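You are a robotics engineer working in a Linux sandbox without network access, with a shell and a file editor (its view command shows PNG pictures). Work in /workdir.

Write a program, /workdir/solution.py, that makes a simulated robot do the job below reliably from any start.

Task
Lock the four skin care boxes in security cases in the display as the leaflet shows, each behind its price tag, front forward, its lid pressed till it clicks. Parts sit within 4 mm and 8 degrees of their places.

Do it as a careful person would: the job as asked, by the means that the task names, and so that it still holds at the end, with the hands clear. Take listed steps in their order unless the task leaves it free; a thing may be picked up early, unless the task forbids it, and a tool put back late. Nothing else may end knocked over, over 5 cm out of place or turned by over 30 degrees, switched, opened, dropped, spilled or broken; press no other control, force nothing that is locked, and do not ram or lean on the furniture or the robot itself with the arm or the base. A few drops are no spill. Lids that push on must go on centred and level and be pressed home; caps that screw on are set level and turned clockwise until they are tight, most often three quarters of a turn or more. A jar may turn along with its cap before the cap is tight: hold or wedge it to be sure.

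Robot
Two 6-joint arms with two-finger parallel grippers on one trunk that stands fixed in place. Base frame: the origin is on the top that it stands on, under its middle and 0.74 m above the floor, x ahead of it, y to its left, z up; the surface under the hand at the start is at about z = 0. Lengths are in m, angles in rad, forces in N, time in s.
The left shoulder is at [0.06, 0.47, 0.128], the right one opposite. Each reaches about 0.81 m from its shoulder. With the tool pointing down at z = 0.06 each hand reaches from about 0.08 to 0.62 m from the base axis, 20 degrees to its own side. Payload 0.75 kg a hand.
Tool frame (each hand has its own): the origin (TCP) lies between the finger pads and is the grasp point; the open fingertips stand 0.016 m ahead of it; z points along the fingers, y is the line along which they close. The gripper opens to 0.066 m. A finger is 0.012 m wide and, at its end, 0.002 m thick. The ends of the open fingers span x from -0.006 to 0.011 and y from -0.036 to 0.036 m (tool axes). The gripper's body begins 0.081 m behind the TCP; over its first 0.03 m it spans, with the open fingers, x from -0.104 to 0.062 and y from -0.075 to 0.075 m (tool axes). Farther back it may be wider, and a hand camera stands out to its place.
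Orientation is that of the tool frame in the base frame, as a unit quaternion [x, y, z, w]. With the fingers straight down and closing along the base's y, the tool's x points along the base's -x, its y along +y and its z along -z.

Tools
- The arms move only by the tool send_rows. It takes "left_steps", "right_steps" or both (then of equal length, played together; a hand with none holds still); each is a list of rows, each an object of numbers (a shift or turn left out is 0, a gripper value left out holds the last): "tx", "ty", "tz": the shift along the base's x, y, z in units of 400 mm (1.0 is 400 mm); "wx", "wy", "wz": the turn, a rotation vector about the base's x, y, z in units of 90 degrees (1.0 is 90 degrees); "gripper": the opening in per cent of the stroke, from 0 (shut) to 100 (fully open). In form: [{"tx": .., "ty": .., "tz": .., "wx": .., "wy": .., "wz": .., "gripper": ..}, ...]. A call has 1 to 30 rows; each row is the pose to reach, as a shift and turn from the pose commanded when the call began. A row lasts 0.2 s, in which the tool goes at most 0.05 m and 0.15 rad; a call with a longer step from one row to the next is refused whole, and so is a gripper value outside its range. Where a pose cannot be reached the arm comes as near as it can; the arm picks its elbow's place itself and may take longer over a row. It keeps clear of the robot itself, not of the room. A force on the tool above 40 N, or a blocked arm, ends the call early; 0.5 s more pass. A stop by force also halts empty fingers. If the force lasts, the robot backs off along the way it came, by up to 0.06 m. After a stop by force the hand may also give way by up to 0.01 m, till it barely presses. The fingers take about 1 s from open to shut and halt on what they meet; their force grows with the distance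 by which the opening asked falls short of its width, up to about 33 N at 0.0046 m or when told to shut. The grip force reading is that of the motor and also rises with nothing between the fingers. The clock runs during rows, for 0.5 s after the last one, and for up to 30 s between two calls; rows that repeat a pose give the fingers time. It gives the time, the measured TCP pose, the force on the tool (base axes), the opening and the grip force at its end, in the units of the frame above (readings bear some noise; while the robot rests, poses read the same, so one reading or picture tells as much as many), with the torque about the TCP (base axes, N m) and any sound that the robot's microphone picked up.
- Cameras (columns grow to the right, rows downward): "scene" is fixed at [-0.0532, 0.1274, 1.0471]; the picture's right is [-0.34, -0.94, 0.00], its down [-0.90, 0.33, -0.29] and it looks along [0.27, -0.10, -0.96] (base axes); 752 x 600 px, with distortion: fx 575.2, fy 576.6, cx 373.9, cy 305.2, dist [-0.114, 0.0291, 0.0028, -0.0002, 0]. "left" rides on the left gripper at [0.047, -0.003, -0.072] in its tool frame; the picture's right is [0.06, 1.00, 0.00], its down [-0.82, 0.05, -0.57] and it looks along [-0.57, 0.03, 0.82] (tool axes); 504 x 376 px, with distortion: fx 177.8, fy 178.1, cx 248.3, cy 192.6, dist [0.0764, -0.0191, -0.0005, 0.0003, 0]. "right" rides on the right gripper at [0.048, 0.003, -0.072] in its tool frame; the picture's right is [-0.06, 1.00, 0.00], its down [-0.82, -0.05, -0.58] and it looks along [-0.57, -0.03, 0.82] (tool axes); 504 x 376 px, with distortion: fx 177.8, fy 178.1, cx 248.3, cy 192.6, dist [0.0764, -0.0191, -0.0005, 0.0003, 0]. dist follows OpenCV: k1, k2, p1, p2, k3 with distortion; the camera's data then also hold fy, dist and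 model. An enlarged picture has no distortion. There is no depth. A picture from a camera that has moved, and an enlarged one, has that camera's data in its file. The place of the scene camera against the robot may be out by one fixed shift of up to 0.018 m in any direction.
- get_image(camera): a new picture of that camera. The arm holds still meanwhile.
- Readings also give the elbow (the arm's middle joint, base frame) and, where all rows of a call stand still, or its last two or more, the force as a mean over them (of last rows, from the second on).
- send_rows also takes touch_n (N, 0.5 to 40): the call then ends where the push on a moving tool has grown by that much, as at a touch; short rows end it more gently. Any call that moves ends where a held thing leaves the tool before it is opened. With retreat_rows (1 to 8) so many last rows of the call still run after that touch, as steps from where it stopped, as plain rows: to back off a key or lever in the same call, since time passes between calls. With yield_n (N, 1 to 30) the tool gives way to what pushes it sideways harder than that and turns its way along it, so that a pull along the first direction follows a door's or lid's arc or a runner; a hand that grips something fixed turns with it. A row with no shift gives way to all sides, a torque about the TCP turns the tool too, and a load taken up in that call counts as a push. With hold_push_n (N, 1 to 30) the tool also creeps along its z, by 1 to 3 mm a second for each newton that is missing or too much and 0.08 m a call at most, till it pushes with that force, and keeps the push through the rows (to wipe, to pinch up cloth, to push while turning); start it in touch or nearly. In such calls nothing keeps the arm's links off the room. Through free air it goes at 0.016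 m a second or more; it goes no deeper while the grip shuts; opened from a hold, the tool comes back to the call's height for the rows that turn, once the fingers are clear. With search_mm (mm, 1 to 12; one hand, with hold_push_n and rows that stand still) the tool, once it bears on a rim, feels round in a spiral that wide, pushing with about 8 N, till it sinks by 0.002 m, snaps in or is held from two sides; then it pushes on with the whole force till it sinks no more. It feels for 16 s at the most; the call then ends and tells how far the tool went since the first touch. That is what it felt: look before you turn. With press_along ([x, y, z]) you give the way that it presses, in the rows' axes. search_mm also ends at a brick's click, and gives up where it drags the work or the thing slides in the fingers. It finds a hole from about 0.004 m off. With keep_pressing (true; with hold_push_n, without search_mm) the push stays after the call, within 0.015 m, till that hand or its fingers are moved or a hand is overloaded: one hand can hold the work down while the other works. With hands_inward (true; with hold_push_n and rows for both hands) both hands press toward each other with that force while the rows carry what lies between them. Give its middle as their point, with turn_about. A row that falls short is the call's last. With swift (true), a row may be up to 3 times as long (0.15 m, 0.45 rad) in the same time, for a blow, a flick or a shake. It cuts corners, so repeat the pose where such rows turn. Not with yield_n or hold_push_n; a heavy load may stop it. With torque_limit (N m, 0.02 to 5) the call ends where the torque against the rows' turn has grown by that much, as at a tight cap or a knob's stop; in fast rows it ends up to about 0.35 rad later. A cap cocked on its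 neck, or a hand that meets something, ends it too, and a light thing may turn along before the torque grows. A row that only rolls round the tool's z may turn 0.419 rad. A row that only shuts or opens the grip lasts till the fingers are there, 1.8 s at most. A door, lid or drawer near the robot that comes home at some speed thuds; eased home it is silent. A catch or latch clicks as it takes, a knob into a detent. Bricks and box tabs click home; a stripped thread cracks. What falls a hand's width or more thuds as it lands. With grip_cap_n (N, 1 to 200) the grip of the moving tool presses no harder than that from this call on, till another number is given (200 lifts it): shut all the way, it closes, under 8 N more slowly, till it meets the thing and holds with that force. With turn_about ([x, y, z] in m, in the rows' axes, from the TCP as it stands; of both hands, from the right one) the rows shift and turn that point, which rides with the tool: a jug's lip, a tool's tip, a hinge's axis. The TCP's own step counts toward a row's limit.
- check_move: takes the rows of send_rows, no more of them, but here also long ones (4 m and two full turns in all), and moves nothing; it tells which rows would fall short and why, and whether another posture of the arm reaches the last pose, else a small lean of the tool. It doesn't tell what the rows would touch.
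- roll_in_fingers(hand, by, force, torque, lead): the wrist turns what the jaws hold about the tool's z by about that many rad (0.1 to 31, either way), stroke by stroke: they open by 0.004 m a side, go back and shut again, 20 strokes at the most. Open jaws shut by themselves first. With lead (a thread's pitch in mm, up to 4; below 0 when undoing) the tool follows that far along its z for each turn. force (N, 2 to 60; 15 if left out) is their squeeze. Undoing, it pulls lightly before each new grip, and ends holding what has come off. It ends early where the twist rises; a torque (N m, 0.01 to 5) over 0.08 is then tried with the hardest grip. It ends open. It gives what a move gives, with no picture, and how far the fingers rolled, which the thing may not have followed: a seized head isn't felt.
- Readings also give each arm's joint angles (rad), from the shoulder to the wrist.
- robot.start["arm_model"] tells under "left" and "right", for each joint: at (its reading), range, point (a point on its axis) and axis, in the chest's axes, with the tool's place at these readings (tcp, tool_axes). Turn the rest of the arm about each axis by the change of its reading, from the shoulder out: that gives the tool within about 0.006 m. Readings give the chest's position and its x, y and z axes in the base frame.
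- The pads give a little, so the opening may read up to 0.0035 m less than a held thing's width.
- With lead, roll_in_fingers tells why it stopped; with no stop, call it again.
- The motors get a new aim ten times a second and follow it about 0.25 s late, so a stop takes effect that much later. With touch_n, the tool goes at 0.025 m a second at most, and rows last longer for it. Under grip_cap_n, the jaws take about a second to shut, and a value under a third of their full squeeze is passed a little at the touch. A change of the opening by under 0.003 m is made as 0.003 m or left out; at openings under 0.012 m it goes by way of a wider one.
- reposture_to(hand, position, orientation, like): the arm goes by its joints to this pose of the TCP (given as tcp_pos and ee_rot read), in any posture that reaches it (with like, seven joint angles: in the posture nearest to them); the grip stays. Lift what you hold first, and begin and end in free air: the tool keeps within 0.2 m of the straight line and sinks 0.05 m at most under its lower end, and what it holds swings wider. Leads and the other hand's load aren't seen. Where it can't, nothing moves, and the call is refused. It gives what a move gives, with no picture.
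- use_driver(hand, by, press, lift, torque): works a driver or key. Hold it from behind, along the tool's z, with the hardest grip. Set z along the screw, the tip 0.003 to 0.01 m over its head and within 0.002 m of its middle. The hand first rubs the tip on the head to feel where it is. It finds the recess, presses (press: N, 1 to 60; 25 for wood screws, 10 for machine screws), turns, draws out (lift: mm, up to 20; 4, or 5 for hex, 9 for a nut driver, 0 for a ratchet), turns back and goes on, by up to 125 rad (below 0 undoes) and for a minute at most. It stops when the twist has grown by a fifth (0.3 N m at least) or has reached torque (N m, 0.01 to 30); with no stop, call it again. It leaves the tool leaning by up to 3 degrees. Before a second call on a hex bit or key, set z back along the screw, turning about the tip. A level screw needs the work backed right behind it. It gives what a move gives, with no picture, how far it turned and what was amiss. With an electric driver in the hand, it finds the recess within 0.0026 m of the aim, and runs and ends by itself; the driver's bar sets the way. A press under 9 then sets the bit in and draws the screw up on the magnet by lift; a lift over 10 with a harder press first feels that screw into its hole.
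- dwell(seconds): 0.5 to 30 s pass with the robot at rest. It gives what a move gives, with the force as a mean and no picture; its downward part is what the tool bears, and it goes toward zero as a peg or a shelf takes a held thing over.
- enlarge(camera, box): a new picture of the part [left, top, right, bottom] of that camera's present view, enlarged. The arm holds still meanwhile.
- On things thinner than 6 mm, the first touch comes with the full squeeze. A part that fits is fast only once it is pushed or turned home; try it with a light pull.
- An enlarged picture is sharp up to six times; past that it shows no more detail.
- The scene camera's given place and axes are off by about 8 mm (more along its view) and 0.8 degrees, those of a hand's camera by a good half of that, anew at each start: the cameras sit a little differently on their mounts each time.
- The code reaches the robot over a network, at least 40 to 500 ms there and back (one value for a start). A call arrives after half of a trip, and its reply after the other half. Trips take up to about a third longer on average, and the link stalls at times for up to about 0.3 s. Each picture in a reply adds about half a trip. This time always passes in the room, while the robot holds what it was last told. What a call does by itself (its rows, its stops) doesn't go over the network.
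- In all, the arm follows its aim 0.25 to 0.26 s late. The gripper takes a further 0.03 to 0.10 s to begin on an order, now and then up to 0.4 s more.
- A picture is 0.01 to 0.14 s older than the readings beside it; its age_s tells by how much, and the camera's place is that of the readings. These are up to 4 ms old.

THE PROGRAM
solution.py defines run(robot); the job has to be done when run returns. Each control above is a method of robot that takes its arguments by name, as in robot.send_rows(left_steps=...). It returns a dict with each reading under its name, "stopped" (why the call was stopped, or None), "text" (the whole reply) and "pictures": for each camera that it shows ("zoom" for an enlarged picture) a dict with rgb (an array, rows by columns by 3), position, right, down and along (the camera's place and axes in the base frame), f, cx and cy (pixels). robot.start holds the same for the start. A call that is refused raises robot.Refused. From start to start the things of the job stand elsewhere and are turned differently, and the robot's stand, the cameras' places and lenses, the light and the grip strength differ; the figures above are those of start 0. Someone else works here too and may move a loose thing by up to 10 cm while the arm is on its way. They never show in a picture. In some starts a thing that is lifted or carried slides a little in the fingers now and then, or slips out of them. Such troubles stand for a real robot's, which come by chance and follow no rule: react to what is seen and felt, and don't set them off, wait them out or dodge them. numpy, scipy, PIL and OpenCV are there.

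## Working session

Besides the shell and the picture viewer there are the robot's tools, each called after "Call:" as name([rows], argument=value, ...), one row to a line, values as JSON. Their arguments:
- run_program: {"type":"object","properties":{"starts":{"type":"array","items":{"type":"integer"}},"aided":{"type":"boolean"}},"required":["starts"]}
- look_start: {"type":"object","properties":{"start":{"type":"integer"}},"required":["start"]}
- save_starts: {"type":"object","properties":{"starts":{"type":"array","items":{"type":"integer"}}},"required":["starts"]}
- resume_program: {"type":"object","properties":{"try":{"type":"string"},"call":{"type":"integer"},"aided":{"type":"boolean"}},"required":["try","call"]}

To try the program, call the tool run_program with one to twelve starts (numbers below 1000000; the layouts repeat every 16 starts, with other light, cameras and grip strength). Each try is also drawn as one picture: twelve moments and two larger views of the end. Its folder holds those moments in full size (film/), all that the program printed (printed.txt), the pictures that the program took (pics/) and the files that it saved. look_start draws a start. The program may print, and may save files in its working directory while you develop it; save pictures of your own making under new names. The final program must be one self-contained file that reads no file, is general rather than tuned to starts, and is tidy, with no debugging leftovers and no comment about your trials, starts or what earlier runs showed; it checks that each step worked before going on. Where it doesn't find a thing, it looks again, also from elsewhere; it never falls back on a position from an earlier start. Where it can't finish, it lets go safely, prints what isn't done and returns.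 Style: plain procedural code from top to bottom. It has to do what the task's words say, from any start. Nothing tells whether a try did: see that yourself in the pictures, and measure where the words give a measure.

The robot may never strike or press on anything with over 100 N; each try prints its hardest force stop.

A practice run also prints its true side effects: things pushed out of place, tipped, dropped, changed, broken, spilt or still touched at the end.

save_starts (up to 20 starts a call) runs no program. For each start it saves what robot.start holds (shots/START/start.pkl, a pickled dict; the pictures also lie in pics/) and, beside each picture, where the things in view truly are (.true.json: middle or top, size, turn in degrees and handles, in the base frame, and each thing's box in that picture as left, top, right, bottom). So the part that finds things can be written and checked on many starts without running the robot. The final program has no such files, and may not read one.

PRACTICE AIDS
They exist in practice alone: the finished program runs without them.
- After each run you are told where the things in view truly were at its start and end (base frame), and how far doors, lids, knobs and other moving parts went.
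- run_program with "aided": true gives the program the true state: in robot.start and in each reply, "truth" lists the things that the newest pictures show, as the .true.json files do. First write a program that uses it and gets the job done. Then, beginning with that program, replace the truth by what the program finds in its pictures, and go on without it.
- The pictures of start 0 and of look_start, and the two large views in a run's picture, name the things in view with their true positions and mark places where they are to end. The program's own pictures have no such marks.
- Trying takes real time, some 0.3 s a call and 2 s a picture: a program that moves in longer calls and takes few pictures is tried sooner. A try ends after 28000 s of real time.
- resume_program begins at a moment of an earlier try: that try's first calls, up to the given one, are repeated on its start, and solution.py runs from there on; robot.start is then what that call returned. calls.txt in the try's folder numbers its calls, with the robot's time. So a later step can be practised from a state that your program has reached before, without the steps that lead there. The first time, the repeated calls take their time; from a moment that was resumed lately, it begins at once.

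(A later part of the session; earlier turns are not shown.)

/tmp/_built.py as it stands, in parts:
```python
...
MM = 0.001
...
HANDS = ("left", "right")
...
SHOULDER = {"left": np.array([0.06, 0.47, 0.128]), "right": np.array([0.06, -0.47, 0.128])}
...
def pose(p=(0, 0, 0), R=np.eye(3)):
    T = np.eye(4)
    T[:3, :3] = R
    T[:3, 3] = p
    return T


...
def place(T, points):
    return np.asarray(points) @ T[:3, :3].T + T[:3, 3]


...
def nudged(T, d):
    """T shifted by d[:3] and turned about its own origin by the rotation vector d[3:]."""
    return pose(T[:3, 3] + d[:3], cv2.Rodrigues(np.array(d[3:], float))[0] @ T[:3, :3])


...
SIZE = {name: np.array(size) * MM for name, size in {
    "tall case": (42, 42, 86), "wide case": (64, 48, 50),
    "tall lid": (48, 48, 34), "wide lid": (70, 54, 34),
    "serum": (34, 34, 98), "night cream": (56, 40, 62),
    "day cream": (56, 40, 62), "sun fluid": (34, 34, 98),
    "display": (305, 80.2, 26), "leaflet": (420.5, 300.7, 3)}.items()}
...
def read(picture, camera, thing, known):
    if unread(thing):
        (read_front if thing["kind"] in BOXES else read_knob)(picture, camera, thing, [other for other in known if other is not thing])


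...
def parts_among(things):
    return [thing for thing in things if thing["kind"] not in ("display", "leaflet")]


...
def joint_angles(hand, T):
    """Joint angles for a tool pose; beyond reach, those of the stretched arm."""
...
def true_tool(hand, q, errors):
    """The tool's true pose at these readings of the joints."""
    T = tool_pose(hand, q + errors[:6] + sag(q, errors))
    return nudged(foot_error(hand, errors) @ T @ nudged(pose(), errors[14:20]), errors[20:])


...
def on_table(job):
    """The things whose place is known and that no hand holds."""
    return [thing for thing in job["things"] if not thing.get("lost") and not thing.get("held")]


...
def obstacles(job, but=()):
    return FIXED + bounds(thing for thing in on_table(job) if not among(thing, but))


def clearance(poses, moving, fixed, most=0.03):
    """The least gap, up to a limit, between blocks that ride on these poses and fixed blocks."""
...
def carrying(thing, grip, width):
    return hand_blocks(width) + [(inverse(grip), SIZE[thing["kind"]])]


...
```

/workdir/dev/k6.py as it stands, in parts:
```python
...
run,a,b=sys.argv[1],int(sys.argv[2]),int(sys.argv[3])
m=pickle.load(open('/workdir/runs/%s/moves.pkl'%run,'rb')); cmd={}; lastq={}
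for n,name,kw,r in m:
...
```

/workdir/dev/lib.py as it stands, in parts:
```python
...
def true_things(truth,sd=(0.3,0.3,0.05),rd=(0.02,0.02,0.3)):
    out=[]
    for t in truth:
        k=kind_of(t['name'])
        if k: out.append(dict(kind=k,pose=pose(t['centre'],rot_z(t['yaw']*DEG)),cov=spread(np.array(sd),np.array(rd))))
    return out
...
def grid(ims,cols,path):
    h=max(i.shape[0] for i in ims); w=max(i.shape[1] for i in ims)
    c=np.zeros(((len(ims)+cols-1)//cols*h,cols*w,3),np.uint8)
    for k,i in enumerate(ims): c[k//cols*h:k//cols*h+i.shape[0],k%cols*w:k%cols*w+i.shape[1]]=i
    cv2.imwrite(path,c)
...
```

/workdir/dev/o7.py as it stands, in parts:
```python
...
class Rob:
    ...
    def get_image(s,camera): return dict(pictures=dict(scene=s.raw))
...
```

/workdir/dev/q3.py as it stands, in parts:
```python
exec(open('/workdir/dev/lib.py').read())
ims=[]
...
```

```bash
cd /workdir && cat > dev/q4.py <<'EOF'
exec(open('/workdir/dev/lib.py').read())
run='041_start126'
mv=pickle.load(open('runs/%s/moves.pkl'%run,'rb'))
st,hand,P,focus,truth=pickle.load(open('runs/%s/looks/086.pkl'%run,'rb'))
job=pickle.loads(st)
m={n:(name,kw,r) for n,name,kw,r in mv}
print(m[466][2]['text']); print(m[467][2]['text'])
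rows=m[467][1]['right_steps']
last=rows[-1]
def d(r): return np.array([r[k] for k in('tx','ty','tz','wx','wy','wz')])*np.repeat([0.4,np.pi/2],3)
end=job['right']['command']; dl=d(last)
start=pose(end[:3,3]-dl[:3],cv2.Rodrigues(dl[3:])[0].T@end[:3,:3])
arm=job['right']
moving=carrying(arm['load'],arm['grip'],0.054)
obs=obstacles(job); names=['table','post','postfoot']+['foot']*6+[t['kind'] for t in on_table(job)]
for r in rows:
    T=nudged(start,d(r)); q=joint_angles('right',T); TT=true_tool('right',q,arm['errors'])
    gaps=[clearance([TT],moving,[o],0.1) for o in obs]; i=int(np.argmin(gaps[1:]))+1
    print(T[:3,3],q,TT[:3,3],names[i],'%.0f'%(gaps[i]/MM),'step %.0f'%0)
EOF
python dev/q4.py; python - <<'EOF'
import pickle
mv=pickle.load(open('/workdir/runs/041_start138/moves.pkl','rb'))
for n,name,kw,r in mv: print(n,name,kw); print(r['text'])
EOF
```

```text
clock: 493.6
left_tcp_pos: [0.1473, 0.7021, 0.3025]
left_ee_rot: [-0.581, 0.813, -0.019, 0.041]
left_force: [1.4, 1.0, 0.6]
left_mean force: [0.8, 2.38, 0.55]
left_moment: [0.03, 0.01, 0.01]
left_width: 0.066
left_grip_force: 0.1
left_joint angles: [-1.276, -0.368, 0.0, 1.696, 0.082, 1.77, -0.017]
left_elbow: [0.0451, 0.4199, 0.4289]
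right_tcp_pos: [0.0447, -0.3168, 0.0251]
right_ee_rot: [0.792, -0.607, 0.054, 0.037]
right_force: [-0.5, 0.2, 6.2]
right_mean force: [-0.11, 0.19, 5.2]
right_moment: [0.04, -0.09, -0.01]
right_width: 0.0534
right_grip_force: 28.4
right_joint angles: [1.7, -0.314, 0.0, 2.655, -0.03, 0.932, -0.115]
right_elbow: [0.0651, -0.5059, 0.4321]
right joints allow a turn about the tool's z of: [0.873, -0.349]
chest position: [0.0, -0.0, 0.1281]
chest axes: [[1.0, 0.0, 0.0], [0.0, 1.0, -0.0001], [0.0, 0.0001, 1.0]]
clock: 498.7
left_tcp_pos: [0.1472, 0.7017, 0.3027]
left_ee_rot: [-0.581, 0.813, -0.018, 0.042]
left_force: [0.8, 1.4, 0.3]
left_moment: [0.03, 0.0, 0.01]
left_width: 0.066
left_grip_force: 0.0
left_joint angles: [-1.276, -0.37, 0.0, 1.696, 0.082, 1.77, -0.017]
left_elbow: [0.045, 0.4192, 0.4289]
right_tcp_pos: [0.1566, -0.0664, 0.1244]
right_ee_rot: [0.711, -0.702, 0.038, 0.023]
right_force: [1.7, 9.6, 17.9]
right_moment: [-0.36, 0.07, -0.04]
right_width: 0.0534
right_grip_force: 27.9
right_joint angles: [1.354, 0.283, 0.0, 1.545, -0.04, 1.395, -0.222]
right_elbow: [0.0902, -0.332, 0.399]
right joints allow a turn about the tool's z of: [3.142, -2.793]
chest position: [0.0, -0.0, 0.1281]
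chest axes: [[1.0, 0.0, 0.0001], [0.0, 1.0, -0.0001], [-0.0001, 0.0001, 1.0]]
[ 0.044 -0.311  0.052] [ 1.698 -0.401  2.604 -0.024  1.041 -0.121] [ 0.05  -0.317  0.052] foot 23 step 0
[ 0.044 -0.312  0.082] [ 1.698 -0.481  2.543 -0.022  1.182 -0.125] [ 0.051 -0.318  0.082] foot 34 step 0
[ 0.044 -0.314  0.111] [ 1.698 -0.54   2.473 -0.021  1.312 -0.128] [ 0.051 -0.319  0.112] foot 33 step 0
[ 0.044 -0.315  0.141] [ 1.699 -0.581  2.395 -0.021  1.432 -0.13 ] [ 0.051 -0.32   0.142] foot 33 step 0
[ 0.044 -0.315  0.151] [ 1.699 -0.592  2.366 -0.021  1.472 -0.131] [ 0.051 -0.321  0.152] foot 32 step 0
[ 0.044 -0.315  0.151] [ 1.699 -0.592  2.366 -0.021  1.472 -0.131] [ 0.051 -0.321  0.152] foot 32 step 0
[ 0.06  -0.306  0.163] [ 1.614 -0.557  2.305 -0.035  1.515 -0.174] [ 0.066 -0.312  0.164] foot 41 step 0
[ 0.083 -0.286  0.173] [ 1.497 -0.486  2.226 -0.047  1.519 -0.246] [ 0.089 -0.292  0.173] foot 62 step 0
[ 0.104 -0.258  0.175] [ 1.418 -0.39   2.145 -0.055  1.49  -0.294] [ 0.109 -0.264  0.176] tall case 58 step 0
[ 0.121 -0.231  0.175] [ 1.368 -0.287  2.058 -0.059  1.473 -0.318] [ 0.126 -0.237  0.175] sun fluid 41 step 0
[ 0.135 -0.202  0.173] [ 1.339 -0.182  1.963 -0.06   1.462 -0.325] [ 0.141 -0.208  0.173] sun fluid 38 step 0
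[ 0.147 -0.172  0.17 ] [ 1.325 -0.076  1.86  -0.06   1.459 -0.312] [ 0.152 -0.178  0.17 ] sun fluid 35 step 0
[ 0.154 -0.143  0.165] [ 1.321  0.03   1.75  -0.051  1.476 -0.296] [ 0.159 -0.149  0.166] sun fluid 30 step 0
[ 0.156 -0.111  0.159] [ 1.335  0.136  1.635 -0.047  1.487 -0.271] [ 0.161 -0.117  0.16 ] sun fluid 24 step 0
[ 0.157 -0.08   0.151] [ 1.347  0.243  1.515 -0.043  1.502 -0.238] [ 0.163 -0.086  0.151] sun fluid 17 step 0
[ 0.157 -0.07   0.147] [ 1.352  0.28   1.474 -0.041  1.507 -0.224] [ 0.163 -0.076  0.148] sun fluid 23 step 0
[ 0.157 -0.07   0.147] [ 1.352  0.28   1.474 -0.041  1.507 -0.224] [ 0.163 -0.076  0.148] sun fluid 23 step 0
[ 0.157 -0.072  0.122] [ 1.352  0.296  1.538 -0.041  1.431 -0.222] [ 0.163 -0.078  0.122] wide lid 16 step 0
[ 0.157 -0.072  0.111] [ 1.352  0.305  1.56  -0.041  1.4   -0.22 ] [ 0.163 -0.078  0.112] day cream 12 step 0
[ 0.157 -0.072  0.111] [ 1.352  0.305  1.56  -0.041  1.4   -0.22 ] [ 0.163 -0.078  0.112] day cream 12 step 0
1 reposture_to {'hand': 'left', 'position': [0.14188824314550313, 0.7009097564732658, 0.3], 'orientation': [-0.5769585222853968, 0.8167734469008229, 3.53285203778799e-17, 5.001294936878217e-17], 'like': [-1.23, -0.351198743971047, 0.0, 1.6886489124769113, -2.269181427769203e-33, 1.8041424850839287, -3.5374667498940646e-17]}
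clock: 3.1
left_tcp_pos: [0.1435, 0.7034, 0.2951]
left_ee_rot: [-0.576, 0.817, -0.006, -0.009]
left_force: [1.8, 3.4, 3.2]
left_moment: [-0.15, 0.07, 0.01]
left_width: 0.0661
left_grip_force: 0.1
left_joint angles: [-1.227, -0.33, 0.0, 1.686, 0.0, 1.806, 0.002]
left_elbow: [0.0459, 0.4319, 0.431]
right_tcp_pos: [0.3366, -0.1112, 0.2177]
right_ee_rot: [-0.001, 1.0, -0.004, -0.004]
right_force: [1.7, 1.9, 2.0]
right_moment: [-0.07, 0.03, 0.0]
right_width: 0.0661
right_grip_force: 0.0
right_joint angles: [0.915, 0.34, 0.0, 1.141, 0.0, 1.67, 0.913]
right_elbow: [0.1551, -0.3461, 0.3912]
chest position: [0.0, -0.0001, 0.1278]
chest axes: [[1.0, 0.0, 0.0], [0.0, 1.0, 0.0], [0.0, 0.0, 1.0]]
2 reposture_to {'hand': 'left', 'position': [0.14188824314550313, 0.7009097564732658, 0.3], 'orientation': [-0.5769585222853968, 0.8167734469008229, 3.53285203778799e-17, 5.001294936878217e-17], 'like': [-1.23, -0.351198743971047, 0.0, 1.6886489124769113, -2.269181427769203e-33, 1.8041424850839287, -3.5374667498940646e-17]}
clock: 3.9
left_tcp_pos: [0.1434, 0.7033, 0.295]
left_ee_rot: [-0.576, 0.817, -0.006, -0.009]
left_force: [1.4, 3.9, 1.9]
left_moment: [-0.09, 0.09, 0.05]
left_width: 0.0661
left_grip_force: 0.1
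left_joint angles: [-1.227, -0.33, 0.0, 1.688, 0.0, 1.806, 0.002]
left_elbow: [0.0459, 0.4319, 0.431]
right_tcp_pos: [0.3366, -0.1112, 0.2177]
right_ee_rot: [-0.001, 1.0, -0.004, -0.004]
right_force: [1.3, 1.2, 1.3]
right_moment: [-0.09, 0.07, -0.03]
right_width: 0.0661
right_grip_force: 0.1
right_joint angles: [0.915, 0.34, 0.0, 1.141, 0.0, 1.67, 0.913]
right_elbow: [0.1551, -0.3461, 0.3912]
chest position: [0.0, -0.0001, 0.1278]
chest axes: [[1.0, 0.0, 0.0], [0.0, 1.0, 0.0], [0.0, 0.0, 1.0]]
```

View /workdir/runs/041_start138/film/11_4s.png

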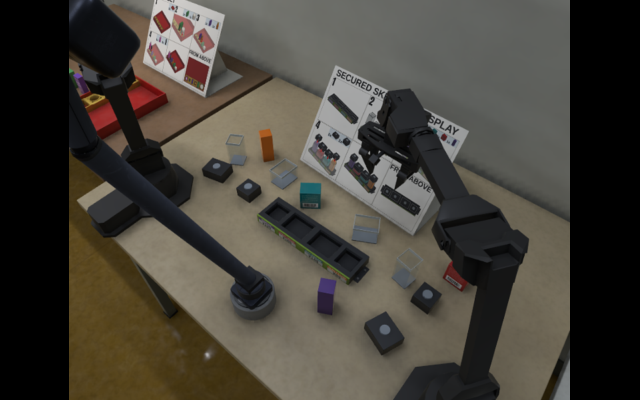

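```bash
cd /workdir && cat > dev/mk126.py <<'EOF'
import pickle,sys
mv=pickle.load(open('/workdir/runs/041_start126/moves.pkl','rb'))
m={n:(name,kw,r) for n,name,kw,r in mv}
rows=m[467][1]['right_steps']
cuts=[int(a) for a in sys.argv[1:]]
open('/workdir/solution.py','w').write('''
import numpy as np
from scipy.spatial.transform import Rotation as Ro
ROWS=%r
CUTS=%r
K=('tx','ty','tz','wx','wy','wz')
def rel(r,b):
    if b is None: return r
    a=np.array([r[k] for k in K]); c=np.array([b[k] for k in K])
    w=(Ro.from_rotvec(a[3:]*np.pi/2)*Ro.from_rotvec(c[3:]*np.pi/2).inv()).as_rotvec()/(np.pi/2)
    return dict(zip(K,map(float,np.r_[a[:3]-c[:3],w])))
def run(robot):
    at=0; clock=robot.start['clock']
    for c in CUTS:
        r=robot.send_rows(right_steps=[rel(x,ROWS[at-1] if at else None) for x in ROWS[at:c]]); 
        print(c,'dt %%.1f'%%(r['clock']-clock),r['right_tcp_pos'],r['right_joint angles'],r['right_force'],r['stopped']); at=c
        r=robot.get_image(camera='right'); clock=r['clock']
        print('   ',[(t['name'],np.round(np.array(t['centre'])*1000).astype(int).tolist(),t.get('tilt')) for t in r.get('truth',[]) if 'wide lock' in t['name'] or 'sun' in t['name']])
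'''%(rows,cuts))
EOF
python dev/mk126.py 6 9 11 12 13 14 15 17 20
```

```text
(no output)
```

Call:
resume_program(try="041_start126", call=466, aided=true)

```text
start 126: the program crashed; ended at 496 s after 2 calls; force stops 0; side effects: safer lid is still touched; picture: runs/042_start126/film.png
truly, at the start (base frame, m): tall security case middle [0.279, 0.293, 0.043], turned -75.0 degrees; serum box middle [0.043, -0.187, 0.049], turned -111.0 degrees; wide security case middle [0.285, 0.131, 0.025], turned 52.0 degrees; night cream box middle [0.23, -0.367, 0.031], turned -106.0 degrees; wide security case middle [0.324, -0.15, 0.025], turned -77.0 degrees; day cream box middle [0.304, 0.024, 0.031], turned -75.0 degrees; tall security case middle [0.256, -0.251, 0.043], turned -98.0 degrees; sun fluid box middle [0.369, 0.295, 0.049], turned 120.0 degrees; tall lock lid middle [0.197, 0.184, 0.017], turned -103.0 degrees; wide lock lid middle [0.096, 0.286, 0.017], turned -70.0 degrees; wide lock lid middle [0.052, -0.327, 0.017], turned -76.0 degrees; tall lock lid middle [0.285, -0.474, 0.017], turned -113.0 degrees; security case leaflet middle [0.518, -0.087, 0.133], turned -79.0 degrees
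truly, at the end (base frame, m): tall security case middle [0.165, 0.076, 0.051], turned 180.0 degrees; serum box middle [0.166, 0.076, 0.061], turned -90.0 degrees; wide security case middle [0.165, 0.003, 0.033], turned -90.0 degrees; night cream box middle [0.165, 0.004, 0.043], turned -91.0 degrees; wide security case middle [0.164, -0.084, 0.033], turned -89.0 degrees; day cream box middle [0.165, -0.084, 0.043], turned -90.0 degrees; tall security case middle [0.164, -0.156, 0.051], turned 90.0 degrees; sun fluid box middle [0.163, -0.156, 0.061], turned -91.0 degrees; tall lock lid middle [0.197, 0.184, 0.017], turned -103.0 degrees; wide lock lid middle [0.165, 0.003, 0.067], turned -91.0 degrees; wide lock lid middle [0.052, -0.328, 0.133], turned -75.0 degrees; tall lock lid middle [0.285, -0.474, 0.017], turned -113.0 degrees
6 dt 2.0 [0.0448, -0.3174, 0.1436] [1.7, -0.572, 0.0, 2.381, -0.023, 1.463, -0.133] [-0.4, 0.5, -4.9] None
Traceback (most recent call last):
  File "solution.py", line 17, in run
    r=robot.get_image(camera='right'); clock=r['clock']
                                             ~^^^^^^^^^
KeyError: 'clock'
```

```bash
cd /workdir && sed -i "s/r=robot.get_image(camera='right'); clock=r\['clock'\]/clock=r['clock']; r=robot.get_image(camera='right')/" dev/mk126.py && python dev/mk126.py 6 9 11 12 13 14 15 17 20
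```

```text
(no output)
```

Call:
resume_program(try="041_start126", call=466, aided=true)

```text
start 126: the program ran to its end; ended at 508 s after 18 calls; force stops 0; side effects: safer lid is still touched; picture: runs/043_start126/film.png
truly, at the start (base frame, m): tall security case middle [0.279, 0.293, 0.043], turned -75.0 degrees; serum box middle [0.043, -0.187, 0.049], turned -111.0 degrees; wide security case middle [0.285, 0.131, 0.025], turned 52.0 degrees; night cream box middle [0.23, -0.367, 0.031], turned -106.0 degrees; wide security case middle [0.324, -0.15, 0.025], turned -77.0 degrees; day cream box middle [0.304, 0.024, 0.031], turned -75.0 degrees; tall security case middle [0.256, -0.251, 0.043], turned -98.0 degrees; sun fluid box middle [0.369, 0.295, 0.049], turned 120.0 degrees; tall lock lid middle [0.197, 0.184, 0.017], turned -103.0 degrees; wide lock lid middle [0.096, 0.286, 0.017], turned -70.0 degrees; wide lock lid middle [0.052, -0.327, 0.017], turned -76.0 degrees; tall lock lid middle [0.285, -0.474, 0.017], turned -113.0 degrees; security case leaflet middle [0.518, -0.087, 0.133], turned -79.0 degrees
truly, at the end (base frame, m): tall security case middle [0.165, 0.076, 0.051], turned 180.0 degrees; serum box middle [0.166, 0.076, 0.061], turned -90.0 degrees; wide security case middle [0.165, 0.003, 0.033], turned -90.0 degrees; wide security case middle [0.164, -0.083, 0.033], turned -90.0 degrees; tall security case middle [0.165, -0.153, 0.057], turned 89.0 degrees; sun fluid box middle [0.164, -0.145, 0.064], turned -91.0 degrees; tall lock lid middle [0.197, 0.184, 0.017], turned -103.0 degrees; wide lock lid middle [0.165, 0.003, 0.067], turned -91.0 degrees; wide lock lid middle [0.162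, -0.075, 0.114], turned -89.0 degrees; tall lock lid middle [0.285, -0.474, 0.017], turned -113.0 degrees; security case leaflet middle [0.518, -0.087, 0.133], turned -79.0 degrees
6 dt 2.0 [0.0448, -0.3174, 0.1436] [1.7, -0.572, 0.0, 2.381, -0.023, 1.463, -0.133] [-0.4, 0.5, -4.9] None
    [('sun fluid box', [163, -156, 61], 0), ('wide lock lid', [165, 3, 67], 0), ('wide lock lid', [52, -328, 133], 54)]
9 dt 1.7 [0.1024, -0.2637, 0.1721] [1.417, -0.391, 0.0, 2.157, -0.052, 1.501, -0.298] [-0.8, -3.2, -2.2] None
    [('sun fluid box', [163, -156, 61], 0), ('wide lock lid', [165, 3, 67], 0), ('wide lock lid', [109, -273, 162], 54)]
11 dt 1.5 [0.1315, -0.2056, 0.1691] [1.347, -0.178, 0.0, 1.974, -0.056, 1.47, -0.321] [-1.1, -3.1, -1.5] None
    [('sun fluid box', [163, -156, 61], 0), ('wide lock lid', [165, 3, 67], 0), ('wide lock lid', [137, -215, 159], 54)]
12 dt 1.4 [0.1436, -0.1765, 0.1649] [1.332, -0.077, 0.0, 1.88, -0.059, 1.457, -0.312] [-1.5, -3.7, -1.3] None
    [('sun fluid box', [163, -156, 61], 0), ('wide lock lid', [165, 3, 67], 0), ('wide lock lid', [149, -186, 155], 54)]
13 dt 1.3 [0.1524, -0.1476, 0.1604] [1.325, 0.024, 0.0, 1.773, -0.056, 1.464, -0.298] [-0.9, -4.9, -2.1] None
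    [('sun fluid box', [163, -156, 61], 0), ('wide lock lid', [165, 3, 67], 0), ('wide lock lid', [158, -157, 150], 54)]
14 dt 1.3 [0.155, -0.1148, 0.1596] [1.333, 0.124, 0.0, 1.649, -0.044, 1.48, -0.276] [-0.8, -3.8, 7.2] None
    [('sun fluid box', [163, -145, 64], 15), ('wide lock lid', [165, 3, 67], 0), ('wide lock lid', [160, -124, 149], 54)]
15 dt 1.3 [0.156, -0.084, 0.1462] [1.349, 0.244, 0.0, 1.529, -0.044, 1.501, -0.236] [-1.2, -6.3, -2.0] None
    [('sun fluid box', [164, -140, 63], 31), ('wide lock lid', [165, 3, 67], 0), ('wide lock lid', [161, -94, 136], 53)]
17 dt 1.5 [0.1568, -0.0732, 0.1409] [1.353, 0.284, 0.0, 1.489, -0.044, 1.503, -0.23] [-1.1, -5.9, -2.4] None
    [('sun fluid box', [164, -140, 63], 31), ('wide lock lid', [165, 3, 67], 0), ('wide lock lid', [162, -84, 131], 53)]
20 dt 1.7 [0.1567, -0.0654, 0.1229] [1.354, 0.29, 0.0, 1.541, -0.038, 1.396, -0.22] [2.3, 15.2, 20.4] None
    [('sun fluid box', [164, -145, 64], 41), ('wide lock lid', [165, 3, 67], 0), ('wide lock lid', [162, -75, 114], 44)]
```

```bash
cd /workdir && cat > solution.py <<'EOF'
import numpy as np
def show(robot):
    r=robot.get_image(camera='right')
    print('   ',[(np.round(np.array(t['centre'])*1000).astype(int).tolist(),t.get('tilt')) for t in r.get('truth',[]) if 'wide lock' in t['name'] and t['centre'][1]<-0.2])
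def run(robot):
    show(robot)
    for k in range(12):
        r=robot.send_rows(right_steps=[dict(tz=0.01/0.4)])
        print(k,r['right_tcp_pos'],r['right_force'],r['right_moment'],r['right_width'],r['stopped'],r.get('heard'))
        show(robot)
    robot.get_image(camera='scene')
EOF
```

```text
(no output)
```

Call:
resume_program(try="041_start126", call=466, aided=true)

```text
start 126: the program ran to its end; ended at 510 s after 26 calls; force stops 0; side effects: safer lid is still touched; picture: runs/044_start126/film.png
truly, at the start (base frame, m): tall security case middle [0.279, 0.293, 0.043], turned -75.0 degrees; serum box middle [0.043, -0.187, 0.049], turned -111.0 degrees; wide security case middle [0.285, 0.131, 0.025], turned 52.0 degrees; night cream box middle [0.23, -0.367, 0.031], turned -106.0 degrees; wide security case middle [0.324, -0.15, 0.025], turned -77.0 degrees; day cream box middle [0.304, 0.024, 0.031], turned -75.0 degrees; tall security case middle [0.256, -0.251, 0.043], turned -98.0 degrees; sun fluid box middle [0.369, 0.295, 0.049], turned 120.0 degrees; tall lock lid middle [0.197, 0.184, 0.017], turned -103.0 degrees; wide lock lid middle [0.096, 0.286, 0.017], turned -70.0 degrees; wide lock lid middle [0.052, -0.327, 0.017], turned -76.0 degrees; tall lock lid middle [0.285, -0.474, 0.017], turned -113.0 degrees; security case leaflet middle [0.518, -0.087, 0.133], turned -79.0 degrees
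truly, at the end (base frame, m): tall security case middle [0.165, 0.076, 0.051], turned 180.0 degrees; serum box middle [0.166, 0.076, 0.061], turned -90.0 degrees; wide security case middle [0.165, 0.003, 0.033], turned -90.0 degrees; night cream box middle [0.165, 0.004, 0.043], turned -91.0 degrees; wide security case middle [0.164, -0.084, 0.033], turned -89.0 degrees; day cream box middle [0.165, -0.084, 0.043], turned -90.0 degrees; tall security case middle [0.164, -0.156, 0.051], turned 90.0 degrees; sun fluid box middle [0.163, -0.156, 0.061], turned -91.0 degrees; tall lock lid middle [0.197, 0.184, 0.017], turned -103.0 degrees; wide lock lid middle [0.165, 0.003, 0.067], turned -91.0 degrees; wide lock lid middle [0.054, -0.329, 0.127], turned -71.0 degrees; tall lock lid middle [0.285, -0.474, 0.017], turned -113.0 degrees
    [([52, -327, 17], 0)]
0 [0.046, -0.3173, 0.0293] [-1.6, 7.8, -16.3] [0.62, -0.11, -0.15] 0.0534 None None
    [([53, -327, 21], 0)]
1 [0.0476, -0.3157, 0.0393] [2.9, 11.3, -13.6] [0.64, -0.08, -0.1] 0.0536 None None
    [([56, -326, 31], 12)]
2 [0.0494, -0.3156, 0.0487] [7.4, 12.2, -15.0] [0.72, -0.13, 0.1] 0.0537 None None
    [([57, -325, 40], 23)]
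3 [0.0529, -0.316, 0.0581] [12.4, 11.8, -12.9] [0.78, -0.35, 0.37] 0.0539 None None
    [([61, -325, 49], 38)]
4 [0.0557, -0.3177, 0.0679] [13.1, 7.8, -12.3] [0.76, -0.56, 0.49] 0.0539 None None
    [([63, -327, 59], 50)]
5 [0.0561, -0.3184, 0.0771] [11.6, 5.5, -12.1] [0.68, -0.53, 0.44] 0.0539 None None
    [([63, -328, 68], 55)]
6 [0.054, -0.318, 0.0871] [9.9, 4.3, -10.3] [0.62, -0.45, 0.39] 0.0539 None None
    [([61, -328, 77], 56)]
7 [0.0538, -0.3188, 0.0964] [10.4, 6.0, -11.3] [0.63, -0.41, 0.37] 0.0539 None None
    [([62, -328, 87], 57)]
8 [0.0545, -0.3181, 0.1063] [9.4, 4.6, -10.3] [0.57, -0.42, 0.34] 0.0539 None None
    [([61, -328, 97], 57)]
9 [0.0547, -0.3183, 0.1159] [8.3, 4.4, -9.2] [0.54, -0.38, 0.31] 0.0539 None None
    [([62, -328, 106], 58)]
10 [0.0475, -0.3204, 0.1263] [1.4, 0.9, -4.3] [0.19, 0.0, 0.03] 0.0539 None None
    [([54, -330, 117], 58)]
11 [0.0475, -0.3193, 0.1363] [0.0, 2.0, -4.2] [0.18, -0.05, -0.01] 0.0539 None None
    [([54, -329, 127], 58)]
```

```bash
cd /workdir && ls runs/044_start126/pics | head -40 && python - <<'EOF'
exec(open('/workdir/dev/lib.py').read())
fs=sorted(glob.glob('runs/044_start126/pics/*right.png'))
ims=[np.clip(cv2.imread(f).astype(float)*2.0,0,255).astype(np.uint8) for f in fs[:2]+fs[3:4]+fs[5:6]+fs[9:10]+fs[-1:]]
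grid(ims,3,'view/a.png')
f=sorted(glob.glob('runs/044_start126/pics/*scene.png'))[-1]
cv2.imwrite('view/b.png',cv2.resize(np.clip(cv2.imread(f).astype(float)*1.8,0,255).astype(np.uint8),None,fx=1.5,fy=1.5))
EOF
```

```text
509_right.json
509_right.png
511_right.json
511_right.png
513_right.json
513_right.png
515_right.json
515_right.png
517_right.json
517_right.png
519_right.json
519_right.png
521_right.json
521_right.png
523_right.json
523_right.png
525_right.json
525_right.png
527_right.json
527_right.png
529_right.json
529_right.png
531_right.json
531_right.png
533_right.json
533_right.png
534_scene.json
534_scene.png
```

View /workdir/view/a.png

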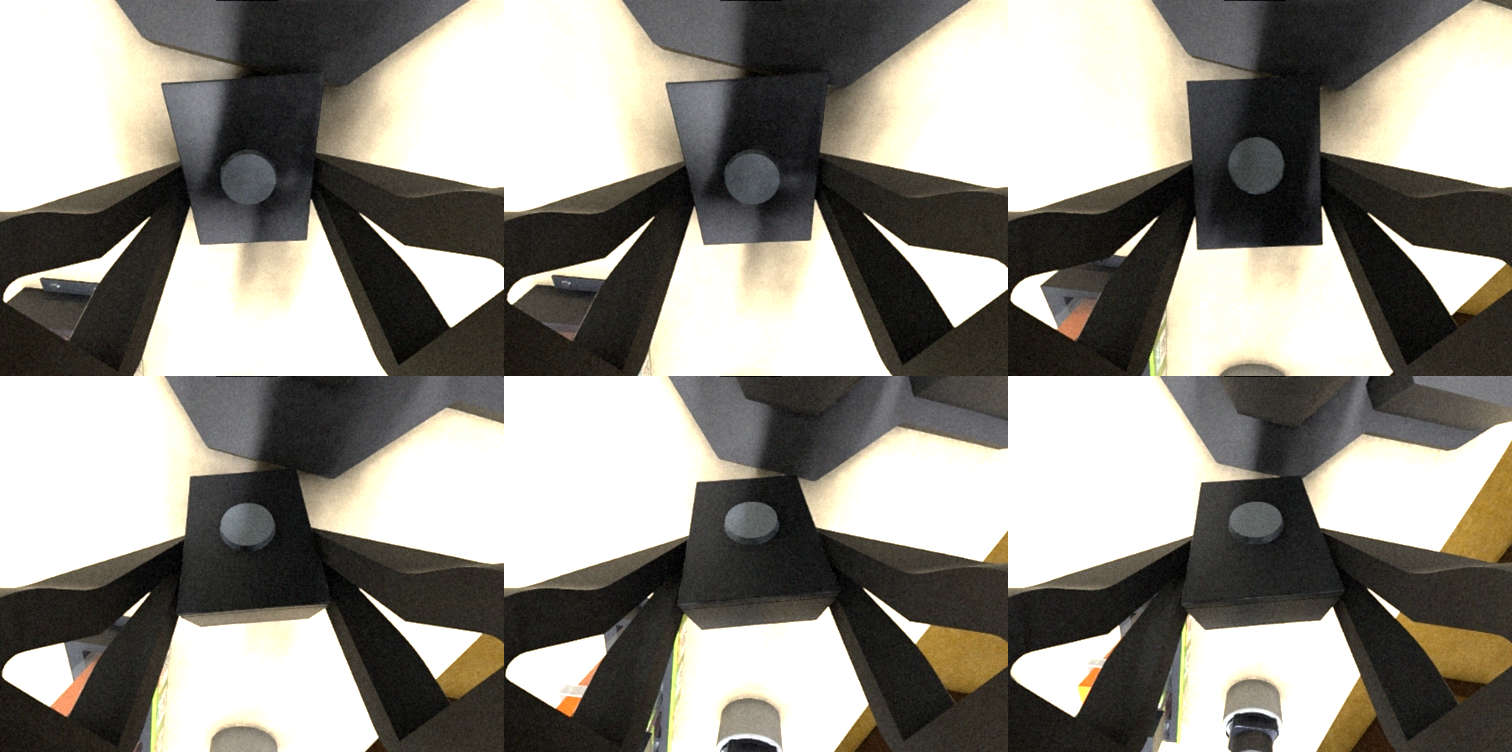

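View /workdir/view/b.png

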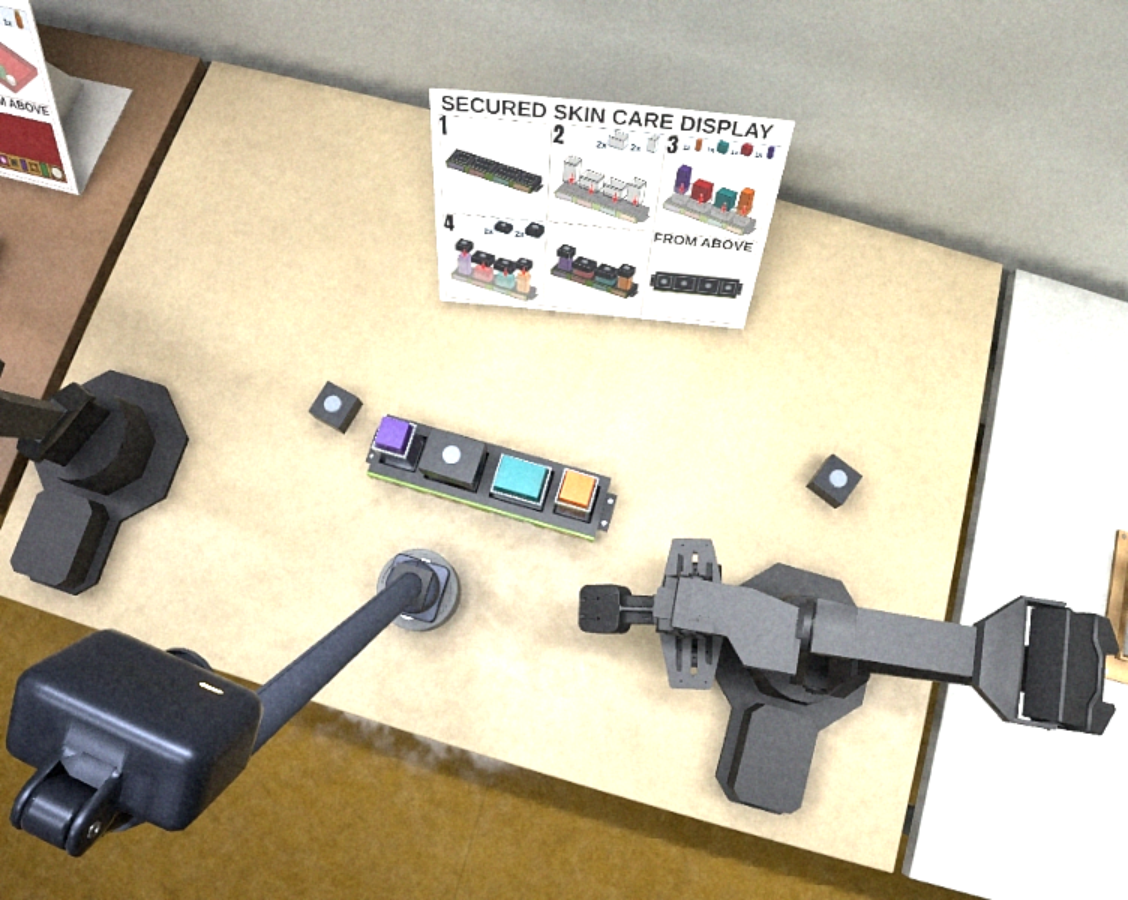

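```bash
cd /workdir && cat > solution.py <<'EOF'
import numpy as np
def show(robot):
    r=robot.get_image(camera='right')
    return [(np.round(np.array(t['centre'])*1000).astype(int).tolist(),t.get('yaw'),t.get('tilt')) for t in r.get('truth',[]) if 'wide lock' in t['name'] and t['centre'][1]<-0.2]
def go(robot,x=0,y=0,z=0,n=1,**k):
    r=robot.send_rows(right_steps=[dict(tx=x/400*(i+1)/n,ty=y/400*(i+1)/n,tz=z/400*(i+1)/n) for i in range(n)],**k)
    print((x,y,z),np.round(np.array(r['right_tcp_pos'])*1000).astype(int).tolist(),r['right_force'],r['stopped'] and 'STOP',show(robot))
def run(robot):
    go(robot,0,12,8,2)
    go(robot,0,0,30,3)
    for k in range(5): go(robot,0,-5,0)
    go(robot,0,25,0,2)
    go(robot,30,0,0,2)
    for k in range(7): go(robot,0,-5,0)
    go(robot,0,35,0,2)
    go(robot,30,0,0,2)
    for k in range(8): go(robot,0,-6,0)
EOF
```

```text
(no output)
```

Call:
resume_program(try="041_start126", call=466, aided=true)

```text
start 126: the program ran to its end; ended at 529 s after 52 calls; force stops 0; side effects: safer lid is still touched; picture: runs/045_start126/film.png
truly, at the start (base frame, m): tall security case middle [0.279, 0.293, 0.043], turned -75.0 degrees; serum box middle [0.043, -0.187, 0.049], turned -111.0 degrees; wide security case middle [0.285, 0.131, 0.025], turned 52.0 degrees; night cream box middle [0.23, -0.367, 0.031], turned -106.0 degrees; wide security case middle [0.324, -0.15, 0.025], turned -77.0 degrees; day cream box middle [0.304, 0.024, 0.031], turned -75.0 degrees; tall security case middle [0.256, -0.251, 0.043], turned -98.0 degrees; sun fluid box middle [0.369, 0.295, 0.049], turned 120.0 degrees; tall lock lid middle [0.197, 0.184, 0.017], turned -103.0 degrees; wide lock lid middle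 [0.096, 0.286, 0.017], turned -70.0 degrees; wide lock lid middle [0.052, -0.327, 0.017], turned -76.0 degrees; tall lock lid middle [0.285, -0.474, 0.017], turned -113.0 degrees; security case leaflet middle [0.518, -0.087, 0.133], turned -79.0 degrees
truly, at the end (base frame, m): tall security case middle [0.165, 0.076, 0.051], turned 180.0 degrees; serum box middle [0.166, 0.076, 0.061], turned -90.0 degrees; wide security case middle [0.165, 0.003, 0.033], turned -90.0 degrees; wide security case middle [0.164, -0.084, 0.033], turned -89.0 degrees; day cream box middle [0.165, -0.084, 0.043], turned -90.0 degrees; tall security case middle [0.164, -0.156, 0.051], turned 90.0 degrees; sun fluid box middle [0.163, -0.156, 0.061], turned -91.0 degrees; tall lock lid middle [0.197, 0.184, 0.017], turned -103.0 degrees; wide lock lid middle [0.165, 0.003, 0.067], turned -91.0 degrees; wide lock lid middle [0.112, -0.331, 0.056], turned -80.0 degrees; tall lock lid middle [0.285, -0.474, 0.017], turned -113.0 degrees
(0, 12, 8) [46, -308, 29] [-1.0, -4.3, -1.4] None [([53, -318, 21], -76.0, 0)]
(0, 0, 30) [47, -310, 56] [-0.5, 0.8, -5.0] None [([54, -320, 48], -76.0, 2)]
(0, -5, 0) [47, -310, 59] [-0.4, 4.8, -1.9] None [([54, -320, 51], -76.0, 1)]
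(0, -5, 0) [46, -312, 60] [1.3, 12.7, -3.6] None [([54, -322, 52], -76.0, 0)]
(0, -5, 0) [47, -313, 62] [2.6, 18.6, -7.9] None [([54, -323, 53], -76.0, 1)]
(0, -5, 0) [47, -313, 63] [2.7, 25.5, -8.5] None [([55, -323, 54], -77.0, 3)]
(0, -5, 0) [48, -315, 65] [4.8, 29.8, -7.6] None [([56, -324, 56], -78.0, 4)]
(0, 25, 0) [46, -310, 60] [-0.1, -2.7, -1.6] None [([54, -319, 51], -77.0, 1)]
(30, 0, 0) [74, -310, 60] [0.0, -1.4, -1.1] None [([80, -319, 51], -78.0, 0)]
(0, -5, 0) [75, -310, 60] [-0.3, 4.4, -1.5] None [([81, -320, 51], -78.0, 0)]
(0, -5, 0) [75, -315, 60] [0.7, 5.0, -1.9] None [([81, -325, 50], -78.0, 0)]
(0, -5, 0) [76, -317, 60] [0.3, 11.8, -6.3] None [([82, -326, 52], -78.0, 1)]
(0, -5, 0) [76, -317, 62] [3.4, 19.6, -9.3] None [([82, -326, 53], -78.0, 2)]
(0, -5, 0) [76, -318, 64] [4.5, 26.8, -9.7] None [([83, -327, 55], -78.0, 4)]
(0, -5, 0) [76, -319, 65] [5.5, 29.3, -2.3] None [([83, -328, 56], -78.0, 6)]
(0, -5, 0) [78, -319, 66] [7.1, 31.3, -2.6] None [([85, -328, 56], -78.0, 6)]
(0, 35, 0) [76, -304, 58] [0.4, -2.7, -0.6] None [([82, -313, 49], -78.0, 1)]
(30, 0, 0) [103, -304, 60] [-0.4, -3.4, 0.1] None [([109, -312, 51], -78.0, 0)]
(0, -6, 0) [104, -305, 59] [1.1, 5.3, -0.7] None [([109, -314, 50], -78.0, 0)]
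(0, -6, 0) [104, -310, 59] [1.1, 4.5, -1.1] None [([109, -319, 50], -78.0, 0)]
(0, -6, 0) [105, -317, 58] [0.5, 4.7, -2.2] None [([110, -326, 49], -78.0, 0)]
(0, -6, 0) [105, -320, 60] [0.4, 12.4, -5.5] None [([110, -328, 51], -78.0, 1)]
(0, -6, 0) [105, -321, 62] [1.2, 19.8, -2.5] None [([111, -329, 53], -79.0, 5)]
(0, -6, 0) [106, -323, 65] [1.7, 24.3, 2.1] None [([112, -331, 56], -79.0, 9)]
(0, -6, 0) [106, -323, 65] [1.6, 24.0, 3.7] None [([112, -331, 56], -80.0, 10)]
(0, -6, 0) [106, -323, 65] [1.6, 23.5, 5.2] None [([112, -331, 56], -80.0, 10)]
```

```bash
cd /workdir && cat > dev/q5.py <<'EOF'
exec(open('/workdir/dev/lib.py').read())
import os
out=[]
for d in sorted(glob.glob('shots/*')):
    s=int(os.path.basename(d)); f=glob.glob(d+'/**/*scene*.true.json',recursive=True)
    if not f: continue
    tr=json.load(open(f[0])); tr=tr if isinstance(tr,list) else tr.get('things',tr)
    for t in parts_among(true_things(tr)):
        for h in HANDS:
            foot=SHOULDER[h]*[1,1,0]
            c=place(t['pose'],np.array(list(itertools.product(np.linspace(-.5,.5,9),np.linspace(-.5,.5,9),[0])))*SIZE[t['kind']])-foot
            a=np.abs(c[:,:2]); octa=np.maximum(a.max(1)-0.1023,(a.sum(1)-0.1447)/2**.5).min(); box=(a.max(1)-0.1023).min()
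            if box<0.02: out.append((s%16,s,h,t['kind'],np.round((t['pose'][:3,3]-foot)[:2]*1000).astype(int).tolist(),round(octa*1000),round(box*1000)))
seen=set()
for o in sorted(out):
    k=(o[0],o[2],o[3],tuple(o[4]))
    if k not in seen: print(o)
    seen.add(k)
EOF
python dev/q5.py
```

```text
(0, 0, 'left', 'wide lid', [143, -129], 46, 12)
(1, 1, 'right', 'wide lid', [17, 144], 0, 0)
(5, 5, 'left', 'wide lid', [158, -48], 21, 19)
(5, 229, 'left', 'wide lid', [159, -48], 22, 20)
(12, 12, 'left', 'wide lid', [65, -142], 8, 0)
(14, 14, 'right', 'wide lid', [-8, 143], 0, 0)
(15, 15, 'right', 'wide lid', [115, 151], 52, 9)
```

```bash
cd /workdir && cat > solution.py <<'EOF'
import numpy as np
F=np.array([60,-470,0.])
def show(robot):
    r=robot.get_image(camera='right')
    t=[t for t in r.get('truth',[]) if 'wide lock' in t['name'] and t['centre'][1]<-0.2]
    if not t: return
    t=t[0]; a=np.radians(t['yaw']); c=np.array(t['centre'])*1000-F
    ex=np.array([np.cos(a),np.sin(a)]); ey=np.array([-np.sin(a),np.cos(a)])
    cs=sorted([c[:2]+i*35*ex+j*27*ey for i in(-1,1) for j in(-1,1)],key=np.linalg.norm)[:2]
    return np.round(cs).astype(int).tolist(),round(c[2]),t.get('tilt')
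def run(robot):
    st=dict(p=np.array([44.5,-311,22.])-F)
    def go(dr=0,da=0,dz=0,n=1,see=True):
        p=st['p']; r0=np.hypot(*p[:2]); a0=np.arctan2(p[1],p[0]); rows=[]
        for i in range(1,n+1):
            r=r0+dr*i/n; a=a0+np.radians(da)*i/n; q=np.array([r*np.cos(a),r*np.sin(a),p[2]+dz*i/n])
            rows.append(dict(zip(('tx','ty','tz'),map(float,(q-p)/400)),wz=da/90*i/n))
        st['p']=q; r=robot.send_rows(right_steps=rows)
        f=np.array(r['right_force']); fr=f[:2]@q[:2]/np.hypot(*q[:2])
        if see: print(round(np.degrees(a)),round(np.hypot(*q[:2])),r['right_force'],r['stopped'] and 'STOP','reach' in r['text'],show(robot))
        return fr
    go(15,0,8,2,False); go(45,0,45,4,False)
    for k in range(4):
        go(0,-35 if k else -50,0,8,False); d=0
        while d<90:
            d+=8
            if go(-8,see=False)>11: break
        go(-0.1); go(d,0,0,4,False)
EOF
```

```text
(no output)
```

Call:
resume_program(try="041_start126", call=466, aided=true)

```text
start 126: the program ran to its end; ended at 550 s after 53 calls; force stops 0; side effects: safer lid is still touched; picture: runs/046_start126/film.png
truly, at the start (base frame, m): tall security case middle [0.279, 0.293, 0.043], turned -75.0 degrees; serum box middle [0.043, -0.187, 0.049], turned -111.0 degrees; wide security case middle [0.285, 0.131, 0.025], turned 52.0 degrees; night cream box middle [0.23, -0.367, 0.031], turned -106.0 degrees; wide security case middle [0.324, -0.15, 0.025], turned -77.0 degrees; day cream box middle [0.304, 0.024, 0.031], turned -75.0 degrees; tall security case middle [0.256, -0.251, 0.043], turned -98.0 degrees; sun fluid box middle [0.369, 0.295, 0.049], turned 120.0 degrees; tall lock lid middle [0.197, 0.184, 0.017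], turned -103.0 degrees; wide lock lid middle [0.096, 0.286, 0.017], turned -70.0 degrees; wide lock lid middle [0.052, -0.327, 0.017], turned -76.0 degrees; tall lock lid middle [0.285, -0.474, 0.017], turned -113.0 degrees; security case leaflet middle [0.518, -0.087, 0.133], turned -79.0 degrees
truly, at the end (base frame, m): tall security case middle [0.165, 0.076, 0.051], turned 180.0 degrees; serum box middle [0.166, 0.076, 0.061], turned -90.0 degrees; wide security case middle [0.165, 0.003, 0.033], turned -90.0 degrees; wide security case middle [0.164, -0.084, 0.033], turned -89.0 degrees; day cream box middle [0.165, -0.084, 0.043], turned -90.0 degrees; tall security case middle [0.164, -0.156, 0.051], turned 90.0 degrees; sun fluid box middle [0.163, -0.156, 0.061], turned -91.0 degrees; tall lock lid middle [0.197, 0.184, 0.017], turned -103.0 degrees; wide lock lid middle [0.165, 0.003, 0.067], turned -91.0 degrees; wide lock lid middle [0.169, -0.65, 0.067], turned 129.0 degrees; tall lock lid middle [0.285, -0.474, 0.017], turned -113.0 degrees; shelf divider middle [0.235, -0.9, 0.037], turned -90.0 degrees
46 156 [9.9, 9.9, -6.2] None False ([[69, 88], [112, 56]], 66, 0)
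11 148 [15.9, 4.4, -6.2] None False ([[105, 35], [122, -16]], 67, 0)
-24 147 [16.5, -7.0, -7.3] None False ([[109, -29], [94, -81]], 68, 1)
-59 147 [6.0, -12.5, -4.0] None False ([[75, -82], [33, -116]], 67, 1)
```

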